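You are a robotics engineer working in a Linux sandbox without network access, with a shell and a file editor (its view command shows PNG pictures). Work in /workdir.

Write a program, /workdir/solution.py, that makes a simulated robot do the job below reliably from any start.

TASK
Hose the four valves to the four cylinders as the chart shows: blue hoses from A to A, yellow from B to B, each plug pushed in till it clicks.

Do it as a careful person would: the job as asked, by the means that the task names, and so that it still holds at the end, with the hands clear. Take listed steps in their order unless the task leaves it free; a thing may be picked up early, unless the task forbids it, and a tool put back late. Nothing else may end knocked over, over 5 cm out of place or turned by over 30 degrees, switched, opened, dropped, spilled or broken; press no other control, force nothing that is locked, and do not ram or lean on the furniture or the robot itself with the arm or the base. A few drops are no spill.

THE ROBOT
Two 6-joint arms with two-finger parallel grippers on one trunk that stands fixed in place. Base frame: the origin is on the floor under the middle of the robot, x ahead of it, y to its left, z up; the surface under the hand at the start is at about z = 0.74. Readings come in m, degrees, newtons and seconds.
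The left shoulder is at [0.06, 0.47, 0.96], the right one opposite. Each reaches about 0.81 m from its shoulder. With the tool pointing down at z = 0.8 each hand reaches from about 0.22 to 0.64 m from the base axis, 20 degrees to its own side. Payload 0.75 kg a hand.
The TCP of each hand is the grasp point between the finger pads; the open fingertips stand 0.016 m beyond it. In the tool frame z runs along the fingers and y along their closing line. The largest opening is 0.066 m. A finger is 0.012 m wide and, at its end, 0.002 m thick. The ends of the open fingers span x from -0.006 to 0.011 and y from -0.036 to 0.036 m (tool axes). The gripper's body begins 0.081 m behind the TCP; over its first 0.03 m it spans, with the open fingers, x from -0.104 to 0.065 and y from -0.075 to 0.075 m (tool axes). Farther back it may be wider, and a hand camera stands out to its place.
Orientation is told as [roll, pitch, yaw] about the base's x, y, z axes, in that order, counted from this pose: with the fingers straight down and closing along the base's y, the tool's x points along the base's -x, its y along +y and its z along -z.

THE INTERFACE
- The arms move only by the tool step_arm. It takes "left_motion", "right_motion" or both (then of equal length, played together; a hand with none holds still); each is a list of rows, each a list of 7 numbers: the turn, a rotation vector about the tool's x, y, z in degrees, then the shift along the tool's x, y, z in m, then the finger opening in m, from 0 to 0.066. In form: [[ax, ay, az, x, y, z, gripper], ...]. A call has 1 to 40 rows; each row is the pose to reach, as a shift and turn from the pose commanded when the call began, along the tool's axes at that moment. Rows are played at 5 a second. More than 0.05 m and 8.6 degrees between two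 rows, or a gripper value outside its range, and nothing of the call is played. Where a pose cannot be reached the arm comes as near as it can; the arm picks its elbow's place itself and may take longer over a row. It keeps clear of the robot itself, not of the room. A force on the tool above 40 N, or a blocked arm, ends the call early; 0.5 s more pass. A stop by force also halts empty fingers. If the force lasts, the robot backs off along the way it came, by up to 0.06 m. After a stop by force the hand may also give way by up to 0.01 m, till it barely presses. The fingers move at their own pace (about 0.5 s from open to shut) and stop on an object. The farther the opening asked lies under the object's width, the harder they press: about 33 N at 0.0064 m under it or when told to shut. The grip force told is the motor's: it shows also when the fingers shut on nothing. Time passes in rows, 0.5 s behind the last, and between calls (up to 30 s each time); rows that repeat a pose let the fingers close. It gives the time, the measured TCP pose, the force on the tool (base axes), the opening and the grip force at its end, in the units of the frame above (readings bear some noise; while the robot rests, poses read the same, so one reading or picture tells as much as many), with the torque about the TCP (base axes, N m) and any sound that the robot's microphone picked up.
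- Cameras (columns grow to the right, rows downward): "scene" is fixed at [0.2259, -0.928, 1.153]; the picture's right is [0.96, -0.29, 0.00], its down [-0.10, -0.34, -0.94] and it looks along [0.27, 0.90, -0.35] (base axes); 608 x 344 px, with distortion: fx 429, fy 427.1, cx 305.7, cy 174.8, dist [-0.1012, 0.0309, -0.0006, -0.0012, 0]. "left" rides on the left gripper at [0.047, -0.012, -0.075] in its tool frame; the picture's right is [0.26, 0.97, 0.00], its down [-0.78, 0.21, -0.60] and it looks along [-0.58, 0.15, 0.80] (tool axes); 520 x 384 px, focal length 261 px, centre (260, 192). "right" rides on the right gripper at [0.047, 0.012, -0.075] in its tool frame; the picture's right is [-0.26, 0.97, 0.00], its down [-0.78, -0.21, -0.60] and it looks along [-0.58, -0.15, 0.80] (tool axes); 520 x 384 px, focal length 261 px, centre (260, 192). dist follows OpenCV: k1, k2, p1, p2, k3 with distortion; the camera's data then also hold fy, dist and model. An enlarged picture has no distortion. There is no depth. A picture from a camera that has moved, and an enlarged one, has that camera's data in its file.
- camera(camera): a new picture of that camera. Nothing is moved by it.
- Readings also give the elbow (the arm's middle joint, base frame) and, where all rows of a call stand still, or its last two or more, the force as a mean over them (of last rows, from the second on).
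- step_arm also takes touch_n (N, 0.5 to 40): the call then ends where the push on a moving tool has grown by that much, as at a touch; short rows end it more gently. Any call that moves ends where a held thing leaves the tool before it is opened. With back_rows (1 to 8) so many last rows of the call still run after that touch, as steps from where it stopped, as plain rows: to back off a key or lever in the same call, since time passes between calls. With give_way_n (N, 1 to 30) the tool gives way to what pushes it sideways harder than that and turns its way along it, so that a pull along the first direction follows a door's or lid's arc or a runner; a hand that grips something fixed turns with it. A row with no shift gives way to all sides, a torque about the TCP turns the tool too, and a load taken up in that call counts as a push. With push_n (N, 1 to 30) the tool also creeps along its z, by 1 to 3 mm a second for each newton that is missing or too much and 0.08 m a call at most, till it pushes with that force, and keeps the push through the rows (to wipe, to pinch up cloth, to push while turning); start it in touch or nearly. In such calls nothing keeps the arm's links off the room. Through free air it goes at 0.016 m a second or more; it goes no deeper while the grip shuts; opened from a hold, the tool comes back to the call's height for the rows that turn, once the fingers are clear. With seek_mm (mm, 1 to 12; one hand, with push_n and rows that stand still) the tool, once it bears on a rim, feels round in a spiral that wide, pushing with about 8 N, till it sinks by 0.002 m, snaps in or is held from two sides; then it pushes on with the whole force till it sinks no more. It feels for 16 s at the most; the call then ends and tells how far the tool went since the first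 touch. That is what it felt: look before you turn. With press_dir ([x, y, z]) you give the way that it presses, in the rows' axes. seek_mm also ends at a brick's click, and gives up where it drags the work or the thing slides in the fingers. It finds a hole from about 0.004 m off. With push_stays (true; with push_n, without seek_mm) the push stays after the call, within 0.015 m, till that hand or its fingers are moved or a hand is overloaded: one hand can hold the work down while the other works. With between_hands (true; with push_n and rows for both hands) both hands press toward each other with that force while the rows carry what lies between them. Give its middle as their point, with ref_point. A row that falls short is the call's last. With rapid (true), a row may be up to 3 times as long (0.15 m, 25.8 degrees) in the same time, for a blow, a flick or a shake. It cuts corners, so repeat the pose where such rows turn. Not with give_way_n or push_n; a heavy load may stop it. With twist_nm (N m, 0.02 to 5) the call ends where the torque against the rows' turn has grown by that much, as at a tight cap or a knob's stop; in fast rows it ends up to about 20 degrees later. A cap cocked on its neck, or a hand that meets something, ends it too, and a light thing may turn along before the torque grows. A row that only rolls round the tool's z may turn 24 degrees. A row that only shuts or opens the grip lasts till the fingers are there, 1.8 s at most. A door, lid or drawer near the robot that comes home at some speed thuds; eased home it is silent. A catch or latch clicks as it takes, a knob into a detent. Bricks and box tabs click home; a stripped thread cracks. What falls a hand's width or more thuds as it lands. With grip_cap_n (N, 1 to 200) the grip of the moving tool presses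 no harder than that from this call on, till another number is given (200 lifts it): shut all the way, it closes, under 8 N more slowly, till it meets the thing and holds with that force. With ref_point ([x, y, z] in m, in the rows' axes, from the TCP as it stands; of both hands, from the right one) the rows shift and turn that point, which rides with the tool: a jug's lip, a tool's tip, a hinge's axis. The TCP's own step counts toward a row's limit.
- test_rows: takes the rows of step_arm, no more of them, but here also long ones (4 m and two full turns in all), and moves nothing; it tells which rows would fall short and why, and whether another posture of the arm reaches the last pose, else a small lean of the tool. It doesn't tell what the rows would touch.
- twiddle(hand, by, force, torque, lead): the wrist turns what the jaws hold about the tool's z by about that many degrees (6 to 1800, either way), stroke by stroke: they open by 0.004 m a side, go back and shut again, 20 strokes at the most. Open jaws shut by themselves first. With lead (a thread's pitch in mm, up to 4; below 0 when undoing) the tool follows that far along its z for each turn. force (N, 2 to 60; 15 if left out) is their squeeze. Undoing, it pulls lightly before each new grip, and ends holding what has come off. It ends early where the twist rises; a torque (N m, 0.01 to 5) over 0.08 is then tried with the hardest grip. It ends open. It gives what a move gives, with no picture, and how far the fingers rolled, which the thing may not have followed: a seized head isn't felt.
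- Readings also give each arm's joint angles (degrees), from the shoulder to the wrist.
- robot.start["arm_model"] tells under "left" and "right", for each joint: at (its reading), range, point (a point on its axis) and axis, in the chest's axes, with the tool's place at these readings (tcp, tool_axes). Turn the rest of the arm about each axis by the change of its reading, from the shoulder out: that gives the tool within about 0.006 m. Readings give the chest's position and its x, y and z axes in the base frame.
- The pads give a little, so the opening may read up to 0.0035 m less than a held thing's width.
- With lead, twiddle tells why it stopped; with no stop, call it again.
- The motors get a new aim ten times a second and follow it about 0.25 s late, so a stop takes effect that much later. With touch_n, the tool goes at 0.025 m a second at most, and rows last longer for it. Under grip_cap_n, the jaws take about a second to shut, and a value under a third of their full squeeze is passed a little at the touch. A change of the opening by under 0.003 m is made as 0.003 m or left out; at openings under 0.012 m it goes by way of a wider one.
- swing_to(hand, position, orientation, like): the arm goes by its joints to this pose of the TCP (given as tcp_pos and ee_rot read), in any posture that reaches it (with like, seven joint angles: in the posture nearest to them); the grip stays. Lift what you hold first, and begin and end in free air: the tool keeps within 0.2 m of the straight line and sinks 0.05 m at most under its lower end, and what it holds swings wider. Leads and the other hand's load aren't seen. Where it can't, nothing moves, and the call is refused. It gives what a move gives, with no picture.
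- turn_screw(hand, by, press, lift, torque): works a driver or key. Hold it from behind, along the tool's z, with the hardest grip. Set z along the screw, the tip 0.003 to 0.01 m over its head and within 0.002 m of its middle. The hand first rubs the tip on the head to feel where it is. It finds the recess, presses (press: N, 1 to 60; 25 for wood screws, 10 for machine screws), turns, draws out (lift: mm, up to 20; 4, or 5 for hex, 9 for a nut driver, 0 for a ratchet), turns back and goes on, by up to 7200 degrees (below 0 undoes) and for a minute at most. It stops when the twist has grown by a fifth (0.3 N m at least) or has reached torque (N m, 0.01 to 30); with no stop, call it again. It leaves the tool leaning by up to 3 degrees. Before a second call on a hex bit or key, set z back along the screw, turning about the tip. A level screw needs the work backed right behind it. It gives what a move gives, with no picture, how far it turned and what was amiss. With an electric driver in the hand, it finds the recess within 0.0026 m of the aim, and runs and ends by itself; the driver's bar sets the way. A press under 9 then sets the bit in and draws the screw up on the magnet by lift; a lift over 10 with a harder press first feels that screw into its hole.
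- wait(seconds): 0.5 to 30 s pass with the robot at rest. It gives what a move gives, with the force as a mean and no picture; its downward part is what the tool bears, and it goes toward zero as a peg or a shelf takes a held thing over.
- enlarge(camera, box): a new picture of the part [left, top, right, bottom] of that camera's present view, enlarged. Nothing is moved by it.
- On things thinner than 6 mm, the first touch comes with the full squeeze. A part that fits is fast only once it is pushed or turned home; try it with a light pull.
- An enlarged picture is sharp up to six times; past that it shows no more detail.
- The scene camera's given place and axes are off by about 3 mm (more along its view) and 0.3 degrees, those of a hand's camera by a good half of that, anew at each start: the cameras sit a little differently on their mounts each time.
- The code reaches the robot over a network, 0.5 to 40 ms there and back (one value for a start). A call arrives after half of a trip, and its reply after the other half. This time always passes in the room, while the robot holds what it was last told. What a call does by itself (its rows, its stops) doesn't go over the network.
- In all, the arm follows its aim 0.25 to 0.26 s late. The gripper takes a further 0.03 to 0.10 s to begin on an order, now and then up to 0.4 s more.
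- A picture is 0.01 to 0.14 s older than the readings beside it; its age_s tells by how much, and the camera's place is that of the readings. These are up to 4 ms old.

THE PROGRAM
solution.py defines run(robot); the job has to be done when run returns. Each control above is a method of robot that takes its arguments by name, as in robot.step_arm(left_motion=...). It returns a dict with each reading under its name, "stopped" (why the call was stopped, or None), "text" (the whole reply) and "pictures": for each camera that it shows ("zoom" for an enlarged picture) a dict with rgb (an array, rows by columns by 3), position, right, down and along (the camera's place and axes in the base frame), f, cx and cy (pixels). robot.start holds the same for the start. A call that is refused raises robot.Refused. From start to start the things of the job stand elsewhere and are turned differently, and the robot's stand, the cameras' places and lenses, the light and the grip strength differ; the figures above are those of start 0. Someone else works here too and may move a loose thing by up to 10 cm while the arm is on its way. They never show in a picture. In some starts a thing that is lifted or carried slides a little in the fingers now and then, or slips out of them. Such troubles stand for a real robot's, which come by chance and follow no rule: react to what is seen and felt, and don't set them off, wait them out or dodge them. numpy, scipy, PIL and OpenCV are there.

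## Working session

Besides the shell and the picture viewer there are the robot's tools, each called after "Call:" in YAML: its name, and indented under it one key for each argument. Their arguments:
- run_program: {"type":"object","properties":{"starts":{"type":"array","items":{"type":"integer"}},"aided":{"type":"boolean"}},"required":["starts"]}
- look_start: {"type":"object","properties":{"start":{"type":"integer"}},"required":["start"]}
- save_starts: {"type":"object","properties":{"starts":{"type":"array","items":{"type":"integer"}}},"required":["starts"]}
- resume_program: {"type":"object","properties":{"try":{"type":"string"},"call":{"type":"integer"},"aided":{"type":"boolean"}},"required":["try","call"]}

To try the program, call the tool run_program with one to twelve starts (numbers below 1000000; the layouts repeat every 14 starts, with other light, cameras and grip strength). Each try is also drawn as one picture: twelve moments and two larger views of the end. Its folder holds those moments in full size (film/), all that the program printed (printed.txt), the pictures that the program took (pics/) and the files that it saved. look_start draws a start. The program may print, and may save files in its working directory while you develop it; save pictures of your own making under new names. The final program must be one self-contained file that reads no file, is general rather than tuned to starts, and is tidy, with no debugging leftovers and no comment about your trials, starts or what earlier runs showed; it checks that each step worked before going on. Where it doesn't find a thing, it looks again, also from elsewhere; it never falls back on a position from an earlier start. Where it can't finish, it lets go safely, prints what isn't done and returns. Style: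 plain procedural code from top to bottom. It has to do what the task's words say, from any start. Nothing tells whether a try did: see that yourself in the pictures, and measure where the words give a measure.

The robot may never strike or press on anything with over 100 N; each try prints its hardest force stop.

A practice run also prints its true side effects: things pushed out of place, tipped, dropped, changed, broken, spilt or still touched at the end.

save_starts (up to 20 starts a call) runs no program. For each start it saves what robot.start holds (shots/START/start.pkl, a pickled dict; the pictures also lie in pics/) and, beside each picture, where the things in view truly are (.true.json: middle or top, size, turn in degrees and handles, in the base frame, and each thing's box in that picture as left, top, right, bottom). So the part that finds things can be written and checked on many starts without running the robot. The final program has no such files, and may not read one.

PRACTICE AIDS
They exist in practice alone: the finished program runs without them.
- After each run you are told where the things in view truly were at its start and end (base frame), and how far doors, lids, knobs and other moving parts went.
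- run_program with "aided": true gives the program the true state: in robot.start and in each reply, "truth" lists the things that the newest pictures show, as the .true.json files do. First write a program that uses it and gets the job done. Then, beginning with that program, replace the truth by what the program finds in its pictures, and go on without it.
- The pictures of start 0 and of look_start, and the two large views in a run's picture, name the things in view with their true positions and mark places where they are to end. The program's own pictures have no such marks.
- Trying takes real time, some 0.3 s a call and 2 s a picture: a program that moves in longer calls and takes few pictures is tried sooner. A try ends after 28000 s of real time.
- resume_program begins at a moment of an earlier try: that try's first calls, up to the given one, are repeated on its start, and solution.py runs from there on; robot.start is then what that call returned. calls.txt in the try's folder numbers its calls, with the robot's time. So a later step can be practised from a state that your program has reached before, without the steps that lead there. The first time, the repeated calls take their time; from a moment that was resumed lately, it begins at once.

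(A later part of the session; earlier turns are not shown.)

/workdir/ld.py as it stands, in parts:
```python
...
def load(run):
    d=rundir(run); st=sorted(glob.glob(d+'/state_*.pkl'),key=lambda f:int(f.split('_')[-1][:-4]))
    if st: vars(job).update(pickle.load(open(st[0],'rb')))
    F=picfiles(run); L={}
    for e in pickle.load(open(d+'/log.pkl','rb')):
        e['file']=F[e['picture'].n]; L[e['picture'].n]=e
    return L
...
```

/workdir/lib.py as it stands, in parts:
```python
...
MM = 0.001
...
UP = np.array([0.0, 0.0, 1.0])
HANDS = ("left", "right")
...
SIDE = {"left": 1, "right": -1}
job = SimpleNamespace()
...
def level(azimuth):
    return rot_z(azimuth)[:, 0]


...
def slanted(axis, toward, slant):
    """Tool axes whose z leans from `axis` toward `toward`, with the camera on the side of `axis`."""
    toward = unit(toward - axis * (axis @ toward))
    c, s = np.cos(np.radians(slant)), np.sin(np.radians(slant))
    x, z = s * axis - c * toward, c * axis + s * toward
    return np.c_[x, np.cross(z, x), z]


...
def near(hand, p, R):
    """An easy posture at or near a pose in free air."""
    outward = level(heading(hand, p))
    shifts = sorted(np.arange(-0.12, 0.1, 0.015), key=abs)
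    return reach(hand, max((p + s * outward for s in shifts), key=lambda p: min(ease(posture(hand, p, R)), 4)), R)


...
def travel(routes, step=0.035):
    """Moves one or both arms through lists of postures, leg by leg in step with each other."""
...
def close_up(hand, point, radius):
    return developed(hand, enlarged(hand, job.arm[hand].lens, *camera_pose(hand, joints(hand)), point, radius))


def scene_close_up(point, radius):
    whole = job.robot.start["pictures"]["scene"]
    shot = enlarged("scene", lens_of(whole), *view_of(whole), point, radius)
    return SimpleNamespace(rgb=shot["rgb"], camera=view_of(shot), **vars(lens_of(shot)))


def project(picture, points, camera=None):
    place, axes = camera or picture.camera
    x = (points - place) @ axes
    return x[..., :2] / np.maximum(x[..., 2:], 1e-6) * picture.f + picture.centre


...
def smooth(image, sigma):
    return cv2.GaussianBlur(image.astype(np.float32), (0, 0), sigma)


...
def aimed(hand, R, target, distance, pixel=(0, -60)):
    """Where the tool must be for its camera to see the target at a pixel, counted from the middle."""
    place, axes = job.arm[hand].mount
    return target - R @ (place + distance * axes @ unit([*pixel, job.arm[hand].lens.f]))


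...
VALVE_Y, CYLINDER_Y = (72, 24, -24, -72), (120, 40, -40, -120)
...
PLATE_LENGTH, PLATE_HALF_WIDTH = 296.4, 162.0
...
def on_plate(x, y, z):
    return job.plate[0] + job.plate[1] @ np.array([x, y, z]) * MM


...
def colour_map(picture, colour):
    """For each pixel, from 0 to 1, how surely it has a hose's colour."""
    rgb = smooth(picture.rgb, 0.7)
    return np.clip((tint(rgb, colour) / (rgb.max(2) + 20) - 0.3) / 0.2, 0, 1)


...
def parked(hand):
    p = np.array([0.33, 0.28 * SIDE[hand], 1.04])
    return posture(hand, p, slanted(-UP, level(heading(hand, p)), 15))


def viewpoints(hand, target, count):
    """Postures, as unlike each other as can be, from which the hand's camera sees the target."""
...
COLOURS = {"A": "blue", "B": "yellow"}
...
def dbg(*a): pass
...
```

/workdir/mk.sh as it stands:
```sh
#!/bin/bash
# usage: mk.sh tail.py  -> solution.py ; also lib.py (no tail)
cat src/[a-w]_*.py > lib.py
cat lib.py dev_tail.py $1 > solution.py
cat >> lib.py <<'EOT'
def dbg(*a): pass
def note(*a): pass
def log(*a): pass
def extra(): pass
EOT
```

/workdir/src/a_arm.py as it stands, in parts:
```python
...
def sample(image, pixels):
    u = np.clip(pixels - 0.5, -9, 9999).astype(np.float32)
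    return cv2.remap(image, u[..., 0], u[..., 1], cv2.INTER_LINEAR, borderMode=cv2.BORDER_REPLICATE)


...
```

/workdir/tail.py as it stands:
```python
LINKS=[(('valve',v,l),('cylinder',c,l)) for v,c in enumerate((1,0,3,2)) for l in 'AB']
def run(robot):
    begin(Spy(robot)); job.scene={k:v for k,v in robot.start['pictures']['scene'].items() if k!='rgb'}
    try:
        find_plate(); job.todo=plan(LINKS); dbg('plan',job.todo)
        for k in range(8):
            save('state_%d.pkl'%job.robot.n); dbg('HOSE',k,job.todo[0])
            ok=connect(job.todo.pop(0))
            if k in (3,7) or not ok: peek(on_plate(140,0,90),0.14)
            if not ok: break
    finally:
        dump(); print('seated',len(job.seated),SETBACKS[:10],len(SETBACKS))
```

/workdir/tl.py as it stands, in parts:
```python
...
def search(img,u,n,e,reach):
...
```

View /workdir/m.png

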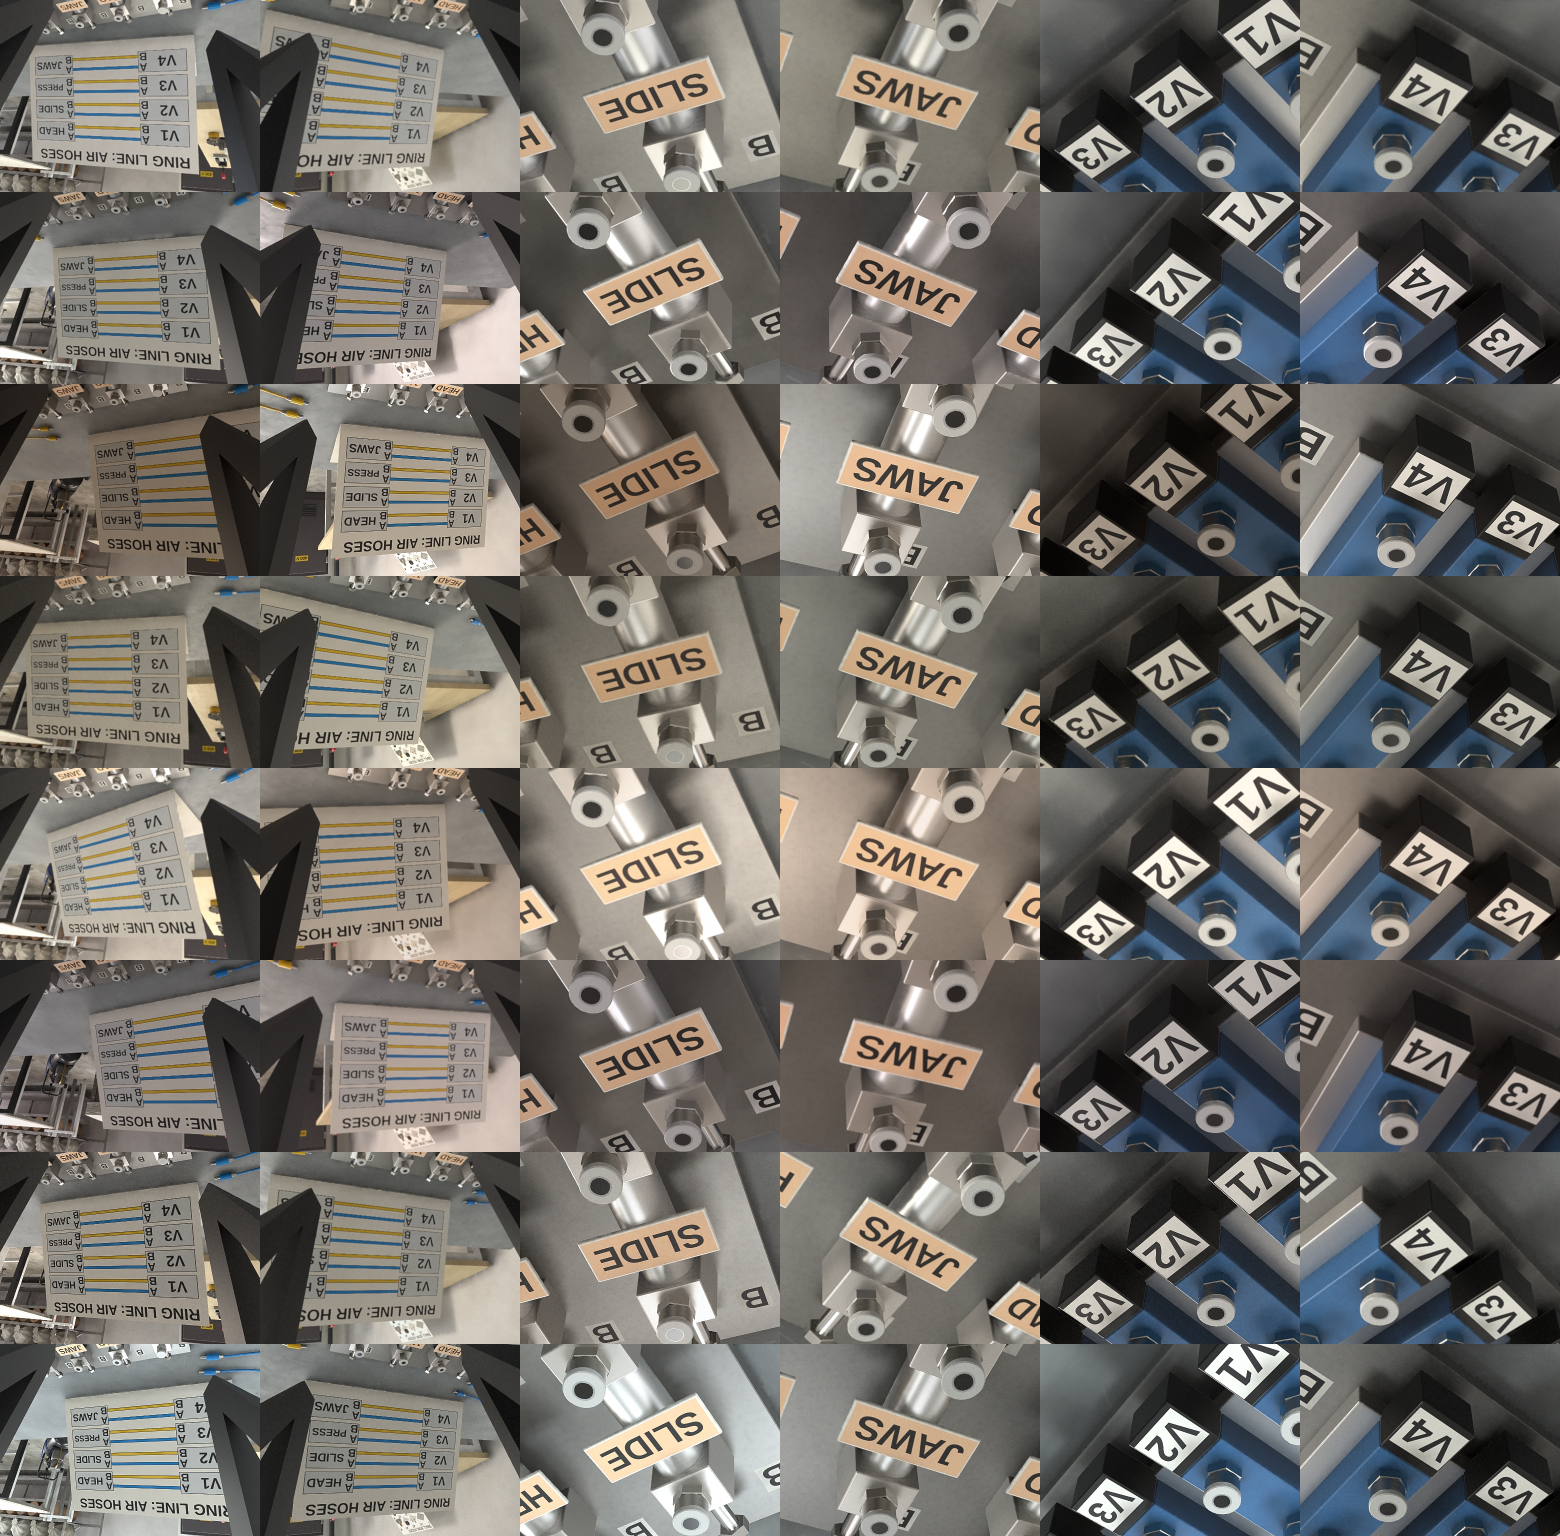

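```bash
cd /workdir && cat > /tmp/c1.py <<'E'
import pickle,cv2,numpy as np,sys,itertools
sys.path.insert(0,'/workdir')
from lib import *
def bars(picture, colour):
    count, labels = cv2.connectedComponents(np.uint8(colour_map(picture, colour) > 0.4))
    found = []
    for k in np.flatnonzero(np.bincount(labels.ravel())[1:] > 60) + 1:
        points = np.argwhere(labels == k)[:, ::-1] + 0.5
        axes = np.linalg.eigh(np.cov(points.T))[1]
        width, length = np.sqrt(12) * (points @ axes).std(0)
        if length > 6 * width and len(points) > 0.75 * width * length:
            found.append(points.mean(0) + np.outer([-0.5, 0.5], length * axes[:, 1]))
    return found
def pairs(picture):
    out=[]
    for blue,yellow in itertools.product(bars(picture,'blue'),bars(picture,'yellow')):
        down=yellow.mean(0)-blue.mean(0)
        blue,yellow=(bar if np.linalg.det([bar[1]-bar[0],down])>0 else bar[::-1] for bar in (blue,yellow))
        L=np.linalg.norm(blue[1]-blue[0])
        if np.linalg.norm(yellow-blue,axis=1).max()<0.3*L: out.append((np.r_[blue,yellow],np.linalg.norm(down)/L))
    return out
if __name__=='__main__':
  for s in (0,1,3,5,8,12,23,32):
    D=pickle.load(open(f'/workdir/runs/028_start{s}/chart.pkl','rb'))
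    for k in ('scene','left','right'):
        P=pairs(D[k]); print(s,k,len(bars(D[k],'blue')),len(bars(D[k],'yellow')),[round(p[1],2) for p in P])
E
python3 /tmp/c1.py
```

```text
0 scene 4 5 [np.float64(0.27), np.float64(0.27), np.float64(0.27), np.float64(0.27)]
0 left 5 4 [np.float64(0.16), np.float64(0.2), np.float64(0.16), np.float64(0.21), np.float64(0.16), np.float64(0.2), np.float64(0.15)]
0 right 4 4 [np.float64(0.16), np.float64(0.2), np.float64(0.16), np.float64(0.21), np.float64(0.16), np.float64(0.21), np.float64(0.16)]
1 scene 4 4 [np.float64(0.25), np.float64(0.25), np.float64(0.26), np.float64(0.26)]
1 left 4 4 [np.float64(0.15), np.float64(0.2), np.float64(0.15), np.float64(0.2), np.float64(0.16), np.float64(0.2), np.float64(0.15)]
1 right 4 4 [np.float64(0.16), np.float64(0.2), np.float64(0.16), np.float64(0.2), np.float64(0.16), np.float64(0.21), np.float64(0.16)]
3 scene 4 4 [np.float64(0.21), np.float64(0.27), np.float64(0.21), np.float64(0.27), np.float64(0.2), np.float64(0.27), np.float64(0.21)]
3 left 4 5 [np.float64(0.16), np.float64(0.21), np.float64(0.16), np.float64(0.21), np.float64(0.15), np.float64(0.2), np.float64(0.15)]
3 right 4 6 [np.float64(0.16), np.float64(0.21), np.float64(0.16), np.float64(0.21), np.float64(0.16), np.float64(0.21), np.float64(0.16)]
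5 scene 5 4 [np.float64(0.25), np.float64(0.24), np.float64(0.24), np.float64(0.24)]
5 left 5 4 [np.float64(0.16), np.float64(0.2), np.float64(0.16), np.float64(0.21), np.float64(0.16), np.float64(0.2), np.float64(0.16)]
5 right 4 4 [np.float64(0.15), np.float64(0.2), np.float64(0.15), np.float64(0.2), np.float64(0.15), np.float64(0.2), np.float64(0.16)]
8 scene 4 4 [np.float64(0.16), np.float64(0.21), np.float64(0.16), np.float64(0.21), np.float64(0.16), np.float64(0.2), np.float64(0.16)]
8 left 4 4 [np.float64(0.19), np.float64(0.25), np.float64(0.19), np.float64(0.26), np.float64(0.19), np.float64(0.26), np.float64(0.2)]
8 right 4 4 [np.float64(0.15), np.float64(0.19), np.float64(0.14), np.float64(0.19), np.float64(0.14), np.float64(0.19), np.float64(0.14)]
12 scene 5 4 [np.float64(0.25), np.float64(0.25), np.float64(0.25), np.float64(0.26)]
12 left 5 4 [np.float64(0.15), np.float64(0.2), np.float64(0.15), np.float64(0.2), np.float64(0.15), np.float64(0.2), np.float64(0.15)]
12 right 4 4 [np.float64(0.16), np.float64(0.2), np.float64(0.16), np.float64(0.21), np.float64(0.16), np.float64(0.21), np.float64(0.16)]
23 scene 4 6 [np.float64(0.23), np.float64(0.23), np.float64(0.23), np.float64(0.23)]
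23 left 6 4 [np.float64(0.16), np.float64(0.21), np.float64(0.16), np.float64(0.21), np.float64(0.16), np.float64(0.22), np.float64(0.16)]
23 right 4 4 [np.float64(0.15), np.float64(0.2), np.float64(0.15), np.float64(0.2), np.float64(0.15), np.float64(0.2), np.float64(0.15)]
32 scene 4 6 [np.float64(0.27), np.float64(0.28), np.float64(0.28), np.float64(0.28)]
32 left 6 4 [np.float64(0.15), np.float64(0.2), np.float64(0.15), np.float64(0.2), np.float64(0.16), np.float64(0.2), np.float64(0.15)]
32 right 4 4 [np.float64(0.16), np.float64(0.2), np.float64(0.16), np.float64(0.21), np.float64(0.16), np.float64(0.21), np.float64(0.15)]
```

```bash
cd /workdir && cat > /tmp/c2.py <<'E'
import sys; sys.path.insert(0,'/tmp')
from c1 import *
def chart_map(picture):
    pairs=[]
    yellows=bars(picture,'yellow')
    for blue in bars(picture,'blue'):
        if not yellows: break
        yellow=min(yellows,key=lambda bar: np.linalg.norm(bar.mean(0)-blue.mean(0)))
        down=yellow.mean(0)-blue.mean(0)
        blue,yellow=(bar if np.linalg.det([bar[1]-bar[0],down])>0 else bar[::-1] for bar in (blue,yellow))
        if np.linalg.norm(yellow-blue,axis=1).max()<0.45*np.linalg.norm(blue[1]-blue[0]): pairs.append(np.r_[blue,yellow])
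    best=None
    for rows in itertools.permutations(pairs,4):
        H,_=cv2.findHomography(M,np.concatenate(rows))
        miss=np.linalg.norm(cv2.perspectiveTransform(np.concatenate(rows)[None],np.linalg.inv(H))[0]-M,axis=1).max()
        if best is None or miss<best[0]: best=miss,H
    return best
M=np.array([(x,row*36+y) for row in range(4) for y in (0,15.6) for x in (0,100)],float)
if __name__=='__main__':
  rows=[]
  for s in (0,1,3,5,8,12,23,32):
    D=pickle.load(open(f'/workdir/runs/028_start{s}/chart.pkl','rb')); ims=[]
    for k in ('scene','left','right'):
        miss,H=chart_map(D[k]); print(s,k,round(miss,1),end=' | ')
        g=np.dstack(np.meshgrid(np.arange(-100,210,0.66),np.arange(-15,140,0.8)))
        ims.append(sample(D[k].rgb,cv2.perspectiveTransform(g,H)))
    print(); rows.append(np.hstack(ims))
  cv2.imwrite('/workdir/m.png',np.vstack(rows)[...,::-1])
E
python3 /tmp/c2.py
```

```text
0 scene 1.0 | 0 left 2.9 | 0 right 0.6 | 
1 scene 0.7 | 1 left 2.3 | 1 right 0.8 | 
3 scene 2.1 | 3 left 1.5 | 3 right 2.5 | 
5 scene 1.1 | 5 left 2.7 | 5 right 1.0 | 
8 scene 0.7 | 8 left 1.0 | 8 right 1.0 | 
12 scene 1.0 | 12 left 1.1 | 12 right 1.7 | 
23 scene 1.9 | 23 left 1.4 | 23 right 1.1 | 
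32 scene 0.7 | 32 left 1.2 | 32 right 1.0 | 
```

View /workdir/m.png

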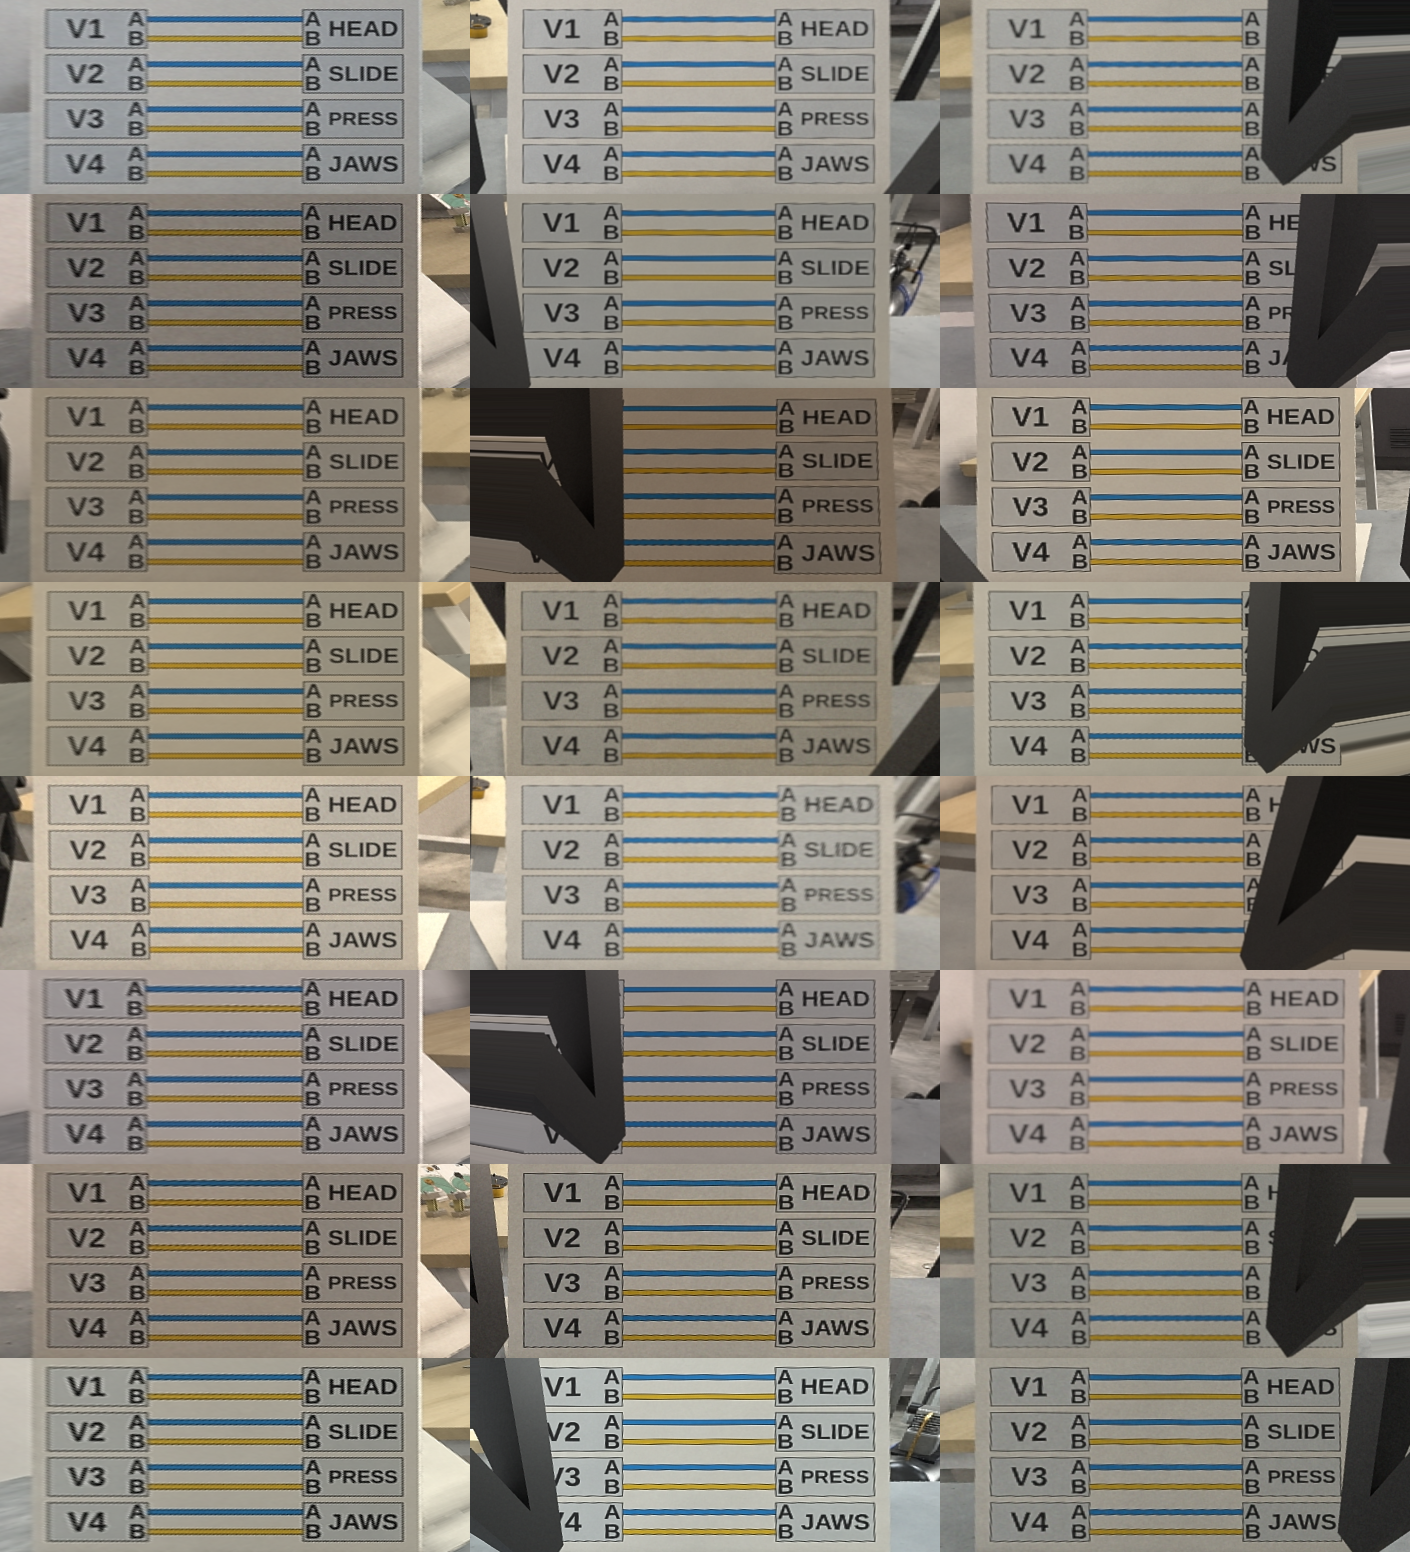

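```bash
cd /workdir && cat > src/g_chart.py <<'E'


# ---------------------------------------------------------------- the chart

# Places on the chart are in hundredths of a line's length, from the left end of the top line.
LINE_ENDS = np.array([(x, 36 * row + y) for row in range(4) for y in (0, 15.6) for x in (0, 100)], float)
NAME_COLUMNS = {"valve": (-68, -10), "cylinder": (108, 176)}
# The name labels on the plate, in mm: x and y of their middles, and half the height and width of their print.
LABELS = {"valve": (18.5, VALVE_Y, 9, 12.3), "cylinder": (210.6, CYLINDER_Y, 9.5, 26.5)}
LABEL_HEIGHT = 35.8


def bars(picture, colour):
    """The two ends of each straight bar of this colour in a picture."""
    _, parts = cv2.connectedComponents(np.uint8(colour_map(picture, colour) > 0.4))
    found = []
    for k in np.flatnonzero(np.bincount(parts.ravel())[1:] > 60) + 1:
        points = np.argwhere(parts == k)[:, ::-1] + 0.5
        axes = np.linalg.eigh(np.cov(points.T))[1]
        width, length = np.sqrt(12) * (points @ axes).std(0)
        if length > 6 * width and len(points) > 0.75 * width * length:
            found.append(points.mean(0) + np.outer([-0.5, 0.5], length * axes[:, 1]))
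    return found


def find_chart(picture):
    """The homography from the chart to a picture, found by its four pairs of lines; or None."""
    pairs, yellows = [], bars(picture, "yellow")
    for blue in bars(picture, "blue") if yellows else []:
        yellow = min(yellows, key=lambda bar: np.linalg.norm(bar.mean(0) - blue.mean(0)))
        down = yellow.mean(0) - blue.mean(0)
        blue, yellow = (bar if np.linalg.det([bar[1] - bar[0], down]) > 0 else bar[::-1] for bar in (blue, yellow))
        if np.linalg.norm(yellow - blue, axis=1).max() < 0.45 * np.linalg.norm(blue[1] - blue[0]):
            pairs.append(np.r_[blue, yellow])
    for rows in itertools.permutations(pairs, 4):
        ends = np.concatenate(rows)
        H, _ = cv2.findHomography(ends, LINE_ENDS)
        if H is not None and np.abs(cv2.perspectiveTransform(ends[None], H) - LINE_ENDS).max() < 5:
            return np.linalg.inv(H)
    return None


def label_print(picture, kind, k):
    """The name on a valve or cylinder, upright and cut to size; None if no print shows."""
    x, ys, height, width = LABELS[kind]
    right, down = np.meshgrid(np.arange(-width, width, 0.2), np.arange(-height, height, 0.2))
    points = np.dstack([x - down, ys[k] - right, np.full(down.shape, LABEL_HEIGHT)]) * MM @ job.plate[1].T
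    grey = sample(smooth(picture.rgb, 0.7).mean(2), project(picture, job.plate[0] + points))
    paper, ink = np.percentile(grey, (85, 5))
    _, parts, stats, middles = cv2.connectedComponentsWithStats(np.uint8(grey < (paper + ink) / 2))
    central = np.all(np.abs(middles[:, ::-1] / grey.shape - 0.5) < [0.25, 0.44], axis=1)
    letters = np.isin(parts, np.flatnonzero(central & (stats[:, 4] > 200))) & (parts > 0)
    if not letters.any():
        return None
    left, top, width, height = cv2.boundingRect(np.uint8(letters))
    return np.pad(np.float32(~letters[top:top + height, left:left + width]), height // 6, constant_values=1)


def likeness(name, field):
    """How well a name, at the size that suits it best, matches some place in a field of the chart."""
    best = -1
    for height, stretch in itertools.product(np.arange(24, 50, 1.5), (0.9, 0.95, 1, 1.05, 1.1)):
        size = int(height * stretch * name.shape[1] / name.shape[0]), int(height)
        if size[0] <= field.shape[1]:
            template = smooth(cv2.resize(name, size, interpolation=cv2.INTER_AREA), 1.2)
            best = max(best, cv2.matchTemplate(field, template, cv2.TM_CCOEFF_NORMED).max())
    return best


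def match_column(picture, H, kind, names):
    """Which valve or cylinder each row of the chart names; None if that isn't clear."""
    if H is None or any(name is None for name in names):
        return None
    grey, grid = smooth(picture.rgb, 0.5).mean(2), np.meshgrid(np.arange(*NAME_COLUMNS[kind], 0.5), np.arange(-8, 24, 0.5))
    fields = [sample(grey, cv2.perspectiveTransform(np.dstack(grid) + [0, top], H)) for top in LINE_ENDS[::4, 1]]
    scores = np.array([[likeness(name, field) for name in names] for field in fields])
    chosen, ranked = scores.argmax(1), np.sort(scores)
    dbg('chart', kind, chosen, ranked[:, -1].round(2), (ranked[:, -1] - ranked[:, -2]).round(2))  #DEV
    clear = len(set(chosen)) == 4 and ranked[:, -1].min() > 0.7 and (ranked[:, -1] - ranked[:, -2]).min() > 0.03
    return chosen.tolist() if clear else None


def read_labels(look):
    """The names on the valves and cylinders; each look is from another place."""
    names = {kind: [None] * 4 for kind in LABELS}
    for hand in HANDS:
        for kind, (x, ys, _, _) in LABELS.items():
            for k in np.flatnonzero(np.sign(ys) == SIDE[hand]):
                label = on_plate(x, ys[k], LABEL_HEIGHT)
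                views = viewpoints(hand, label, look + 1)
                if views:
                    travel({hand: views[-1:]})
                    names[kind][k] = label_print(close_up(hand, label, 0.035), kind, k)
        travel({hand: [parked(hand)]})
    return names


def chart_pictures():
    """Pictures of what stands behind the plate, from one camera after the other."""
    behind = on_plate(PLATE_LENGTH + 135, 0, 120)
    for radius in (0.24, 0.36):
        yield scene_close_up(behind, radius)
    for hand in HANDS:
        R = slanted(-UP, level(-35 * SIDE[hand]), 25)
        for pixel in ((0, 30), (-50, 30), (50, 30)):
            travel({hand: [near(hand, aimed(hand, R, behind, 0.56, pixel), R)]})
            yield close_up(hand, behind, 0.25)
        travel({hand: [parked(hand)]})


def read_chart():
    """The pairs of ports that the chart joins; none if it can't be read."""
    columns = dict.fromkeys(LABELS)
    for look in range(3):
        names = read_labels(look)
        for picture in chart_pictures():
            H = find_chart(picture)
            for kind in LABELS:
                columns[kind] = columns[kind] or match_column(picture, H, kind, names[kind])
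            if all(columns.values()):
                travel({hand: [parked(hand)] for hand in HANDS})
                return [(("valve", valve, letter), ("cylinder", cylinder, letter))
                        for valve, cylinder in zip(columns["valve"], columns["cylinder"]) for letter in COLOURS]
    return []
E
./mk.sh tail.py; cat > /tmp/c3.py <<'E'
import pickle,sys,time
sys.path.insert(0,'/workdir')
import lib
from lib import *
lib.dbg=lambda *a: print('   ',*a)
rows=[]
for s in (0,1,3,5,8,12,23,32):
    D=pickle.load(open(f'/workdir/runs/028_start{s}/chart.pkl','rb')); job.plate=D['plate']
    names={kind:[label_print(D[kind,k],kind,k) for k in range(4)] for kind in LABELS}
    rows.append(np.hstack([cv2.resize(n,(140,50)) for kind in names for n in names[kind]]))
    for k in ('scene','left','right')[:3 if s in (0,3,8) else 1]:
        t=time.time(); H=find_chart(D[k]); r=[match_column(D[k],H,kind,names[kind]) for kind in LABELS]; print(s,k,r,round(time.time()-t,1))
cv2.imwrite('/workdir/m.png',np.vstack(rows)*255)
E
python3 /tmp/c3.py
```

```text
    chart valve [0 1 2 3] [0.96 0.96 0.95 0.95] [0.14 0.1  0.1  0.19]
    chart cylinder [1 0 3 2] [0.96 0.96 0.95 0.97] [0.48 0.49 0.32 0.51]
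0 scene [[0, 1, 2, 3], [1, 0, 3, 2]] 1.0
    chart valve [0 1 2 3] [0.99 0.98 0.99 0.99] [0.16 0.1  0.12 0.21]
    chart cylinder [1 0 3 2] [0.97 0.98 0.93 0.97] [0.46 0.5  0.3  0.51]
0 left [[0, 1, 2, 3], [1, 0, 3, 2]] 1.0
    chart valve [0 1 2 3] [0.98 0.98 0.99 0.99] [0.14 0.1  0.11 0.19]
    chart cylinder [2 0 2 2] [0.29 0.3  0.27 0.35] [0.05 0.02 0.03 0.09]
0 right [[0, 1, 2, 3], None] 0.9
    chart valve [0 1 2 3] [0.96 0.97 0.96 0.96] [0.14 0.1  0.11 0.2 ]
    chart cylinder [1 0 3 2] [0.97 0.97 0.95 0.97] [0.49 0.5  0.3  0.52]
1 scene [[0, 1, 2, 3], [1, 0, 3, 2]] 1.0
    chart valve [0 1 2 3] [0.98 0.98 0.97 0.97] [0.14 0.1  0.1  0.2 ]
    chart cylinder [1 0 3 2] [0.97 0.96 0.97 0.98] [0.48 0.48 0.32 0.53]
3 scene [[0, 1, 2, 3], [1, 0, 3, 2]] 1.0
    chart valve [0 2 1 3] [0.34 0.42 0.46 0.5 ] [0.01 0.01 0.   0.  ]
    chart cylinder [1 0 3 2] [0.94 0.95 0.94 0.97] [0.43 0.47 0.27 0.53]
3 left [None, [1, 0, 3, 2]] 1.0
    chart valve [0 1 2 3] [0.98 0.98 0.98 0.97] [0.17 0.1  0.11 0.22]
    chart cylinder [1 0 3 2] [0.97 0.96 0.92 0.94] [0.49 0.49 0.29 0.49]
3 right [[0, 1, 2, 3], [1, 0, 3, 2]] 0.9
    chart valve [0 1 2 3] [0.97 0.97 0.97 0.96] [0.15 0.1  0.1  0.2 ]
    chart cylinder [1 0 3 2] [0.95 0.96 0.95 0.97] [0.45 0.48 0.3  0.51]
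5 scene [[0, 1, 2, 3], [1, 0, 3, 2]] 0.9
    chart valve [0 1 2 3] [0.99 0.98 0.99 0.99] [0.14 0.1  0.12 0.2 ]
    chart cylinder [1 0 3 2] [0.98 0.97 0.93 0.97] [0.49 0.51 0.28 0.51]
8 scene [[0, 1, 2, 3], [1, 0, 3, 2]] 1.0
    chart valve [0 1 2 3] [0.99 0.99 0.99 0.98] [0.14 0.11 0.11 0.2 ]
    chart cylinder [1 0 3 2] [0.95 0.93 0.92 0.93] [0.44 0.45 0.27 0.48]
8 left [[0, 1, 2, 3], [1, 0, 3, 2]] 1.0
    chart valve [0 1 2 3] [0.99 0.99 0.99 0.98] [0.14 0.1  0.12 0.2 ]
    chart cylinder [2 2 2 0] [0.26 0.26 0.25 0.29] [0.04 0.03 0.   0.02]
8 right [[0, 1, 2, 3], None] 1.0
    chart valve [0 1 2 3] [0.94 0.95 0.94 0.93] [0.14 0.1  0.08 0.17]
    chart cylinder [1 0 3 2] [0.97 0.95 0.96 0.97] [0.48 0.48 0.33 0.52]
12 scene [[0, 1, 2, 3], [1, 0, 3, 2]] 0.9
    chart valve [0 1 2 3] [0.97 0.97 0.97 0.97] [0.14 0.11 0.11 0.2 ]
    chart cylinder [1 0 3 2] [0.98 0.95 0.93 0.96] [0.5  0.48 0.29 0.5 ]
23 scene [[0, 1, 2, 3], [1, 0, 3, 2]] 1.0
    chart valve [0 1 2 3] [0.96 0.96 0.95 0.96] [0.14 0.09 0.1  0.19]
    chart cylinder [1 0 3 2] [0.98 0.97 0.97 0.98] [0.49 0.47 0.32 0.52]
32 scene [[0, 1, 2, 3], [1, 0, 3, 2]] 1.0[ WARN:0@14.293] global loadsave.cpp:1063 imwrite_ Unsupported depth image for selected encoder is fallbacked to CV_8U.
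```

View /workdir/m.png

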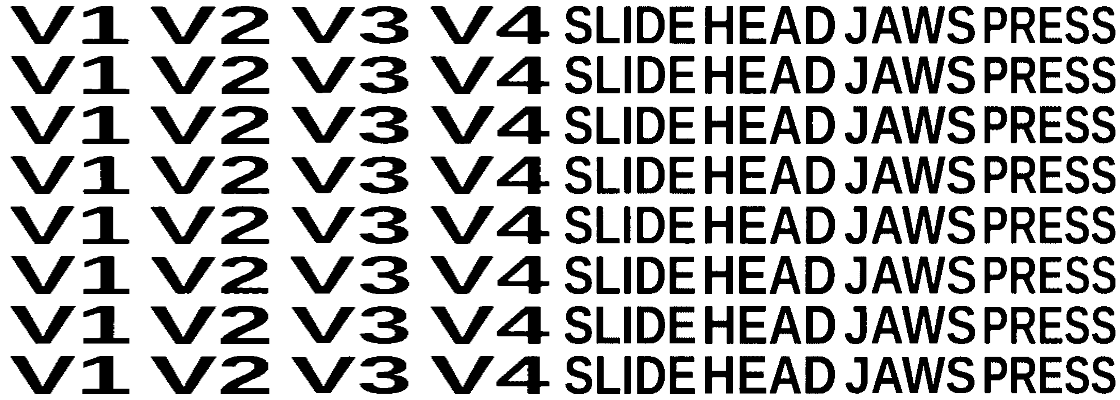

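```bash
cd /workdir; cat st.py; ls runs | tail -30; ls runs/022_start47; cat shots/0/*.true.json 2>/dev/null | head -c 1500
```

```text
import sys,glob,re
# one line per plug: port, hand, grip depth, tries, pushes (force:depth), seat height
for d in sorted(sum((glob.glob(f'runs/{a}*') for a in sys.argv[1:]),[])):
    print(d[5:]); cur=None
    for l in open(d+'/dev.log'):
        w=l.split(); k=w[2] if len(w)>2 else ''
        A=[list(map(float,x.replace(',',' ').split())) for x in re.findall(r'\[([-\d\s.,e]+)\]',l)]
        if k=='plug_in':
            if cur: print(cur)
            m=re.search(r"plug_in (\w)\w+ \('(\w)\w+', (\d), '(\w)'\) ([\d.e+-]+) (\S+) \('slant (\d+)",l); cur=f" {w[0]:>4} {m[1]} {m[2]}{m[3]}{m[4]} az{m[6]:>4} s{m[7]} d{A[0][0]:+.1f} "
        elif k=='hole' and float(w[3])<0.7: cur+=f'H{w[3]} '
        elif k=='try': cur+=f't({A[2][0]:.1f},{A[2][2]:.1f}) '
        elif k=='push': cur+=f"{w[3]}:{A[0][2]:.1f}{'*' if 'snap' in l else ''} "
        elif k=='SEAT': cur+=f'=> {A[0][2]:.1f} | '
    if cur: print(cur)
021_start46
021_start47
021_start48
021_start49
021_start51
021_start52
021_start53
021_start54
021_start55
022_start47
022_start52
022_start56
022_start57
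022_start58
022_start59
022_start61
022_start66
023_start61
024_start61
025_start61
026_start61
027_start61
028_start0
028_start1
028_start12
028_start23
028_start3
028_start32
028_start5
028_start8
calls.txt
dev.log
film
film.png
log.pkl
notes.pkl
pics
printed.txt
solution.py
state_133.pkl
state_183.pkl
state_240.pkl
state_292.pkl
state_32.pkl
state_343.pkl
state_393.pkl
state_83.pkl
```

```bash
cd /workdir
ls shots | head -30; ls shots/1; python3 - <<'E'
import json,glob
f=sorted(glob.glob('/workdir/shots/1/**/*.true.json',recursive=True))
print(f)
d=json.load(open(f[-1]))
for t in (d if isinstance(d,list) else d.get('things',d)): print({k:v for k,v in t.items() if k!='box'})
E
grep -h "^[0-9]* [0-9.]* pick" runs/02[012]*/dev.log | awk '{print $0}' | python3 -c "
import sys,re
for l in sys.stdin:
    m=re.search(r'\) ([-\d.]+) ([\d.]+) \[([^\]]*)\]',l)
    if m and (float(m[1])<0.5 or max(abs(float(x)) for x in m[3].split())>5): print(l.strip()[:120])
" | head -20; grep -h SETBACK runs/02[012]*/dev.log | cut -d' ' -f3- | cut -c1-60 | sort | uniq -c | sort -rn | head
```

```text
0
1
10
11
12
13
2
3
4
5
6
7
8
9
pics
start.pkl
['/workdir/shots/1/pics/000_left.true.json', '/workdir/shots/1/pics/000_right.true.json', '/workdir/shots/1/pics/000_scene.true.json']
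{'name': 'blue air hose', 'centre': [0.262, 0.3, 0.743], 'corners': [[0.28, 0.219, 0.746], [0.281, 0.362, 0.742], [0.243, 0.359, 0.742], [0.237, 0.221, 0.746]], 'top_z': 0.746}
{'name': 'blue hose plug', 'centre': [0.236, 0.202, 0.746], 'size': [0.013, 0.013, 0.041], 'yaw': 4.0, 'tilt': 90, 'foot_top_z': [0.74, 0.753]}
{'name': 'blue hose plug', 'centre': [0.279, 0.2, 0.746], 'size': [0.013, 0.013, 0.041], 'yaw': 11.0, 'tilt': 90, 'foot_top_z': [0.74, 0.753]}
{'name': 'blue air hose', 'centre': [0.372, 0.301, 0.745], 'corners': [[0.383, 0.219, 0.746], [0.389, 0.366, 0.748], [0.354, 0.361, 0.744], [0.348, 0.223, 0.746]], 'top_z': 0.749}
{'name': 'blue hose plug', 'centre': [0.346, 0.204, 0.746], 'size': [0.013, 0.013, 0.041], 'yaw': 174.0, 'tilt': 90, 'foot_top_z': [0.739, 0.754]}
{'name': 'blue hose plug', 'centre': [0.382, 0.2, 0.746], 'size': [0.013, 0.013, 0.041], 'yaw': 177.0, 'tilt': 90, 'foot_top_z': [0.738, 0.754]}
{'name': 'blue air hose', 'centre': [0.43, 0.269, 0.744], 'corners': [[0.464, 0.191, 0.746], [0.433, 0.334, 0.742], [0.396, 0.32, 0.745], [0.426, 0.19, 0.746]], 'top_z': 0.747}
{'name': 'blue hose plug', 'centre': [0.432, 0.171, 0.746], 'size': [0.013, 0.013, 0.041], 'yaw': 16.0, 'tilt': 90, 'foot_top_z': [0.739, 0.754]}
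{'name': 'blue hose plug', 'centre': [0.468, 0.172, 0.746], 'size': [0.013, 0.013, 0.041], 'yaw': 13.0, 'tilt': 90, 'foot_top_z': [0.74, 0.753]}
{'name': 'blue air hose', 'centre': [0.525, 0.277, 0.743], 'corners': [[0.576, 0.213, 0.746], [0.511, 0.34, 0.742], [0.479, 0.318, 0.742], [0.539, 0.195, 0.746]], 'top_z': 0.746}
{'name': 'blue hose plug', 'centre': [0.545, 0.176, 0.746], 'size': [0.013, 0.013, 0.041], 'yaw': 24.0, 'tilt': 90, 'foot_top_z': [0.74, 0.753]}
{'name': 'blue hose plug', 'centre': [0.584, 0.196, 0.746], 'size': [0.013, 0.013, 0.041], 'yaw': 25.0, 'tilt': 90, 'foot_top_z': [0.74, 0.753]}
{'name': 'yellow air hose', 'centre': [0.269, -0.368, 0.743], 'corners': [[0.301, -0.292, 0.746], [0.258, -0.286, 0.746], [0.246, -0.429, 0.742], [0.285, -0.429, 0.742]], 'top_z': 0.746}
{'name': 'yellow hose plug', 'centre': [0.26, -0.267, 0.746], 'size': [0.013, 0.013, 0.041], 'yaw': -3.0, 'tilt': 90, 'foot_top_z': [0.74, 0.753]}
{'name': 'yellow hose plug', 'centre': [0.304, -0.272, 0.746], 'size': [0.013, 0.013, 0.041], 'yaw': 170.0, 'tilt': 90, 'foot_top_z': [0.74, 0.753]}
{'name': 'yellow air hose', 'centre': [0.348, -0.391, 0.743], 'corners': [[0.38, -0.314, 0.746], [0.336, -0.308, 0.746], [0.326, -0.451, 0.742], [0.365, -0.451, 0.742]], 'top_z': 0.746}
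     42 SETBACK no loose blue hose is in sight and reach
     34 SETBACK no upright plug shows
     29 SETBACK the plug keeps out of the fingers
     23 SETBACK the plug isn't where it should be in the fingers
     20 SETBACK no hanging plug shows
     19 SETBACK the fingers don't get down to the plug
     14 SETBACK no loose yellow hose is in sight and reach
     11 SETBACK stopped in row 4 (right hand): the force on the tool
     11 SETBACK stopped in row 3 (right hand): the force on the tool
      2 SETBACK regrip
```

```bash
cd /workdir && python3 - <<'E'
import json,glob
d=json.load(open('/workdir/shots/1/pics/000_scene.true.json'))
seen=set()
for t in (d if isinstance(d,list) else d.get('things',d)):
    if 'hose' in t['name'] or t['name'] in seen: continue
    seen.add(t['name']); print(str({k:v for k,v in t.items() if k not in('box','corners')})[:170])
E
grep -h "^[0-9]* [0-9.]* hole" runs/02[012]*/dev.log | python3 -c "
import sys,re,numpy as np
A=[]
for l in sys.stdin:
    m=re.search(r'hole ([\d.]+) \[([^\]]*)\]',l); A.append([float(m[1])]+list(map(float,m[2].split())))
A=np.array(A); print(len(A),np.percentile(A[:,0],[0,1,5,50]),np.abs(A[:,1:]).max(0))"; tail -5 runs/022_start47/calls.txt; cat runs/022_start47/printed.txt | head
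```

```text
449 [0.22 0.42 0.75 1.  ] [1.3 1.9 1.9]
441 721.8 s enlarge
442 724.5 s step_arm
443 726.0 s step_arm
444 730.0 s step_arm
445 730.0 s enlarge
seated 16 [] 0
```

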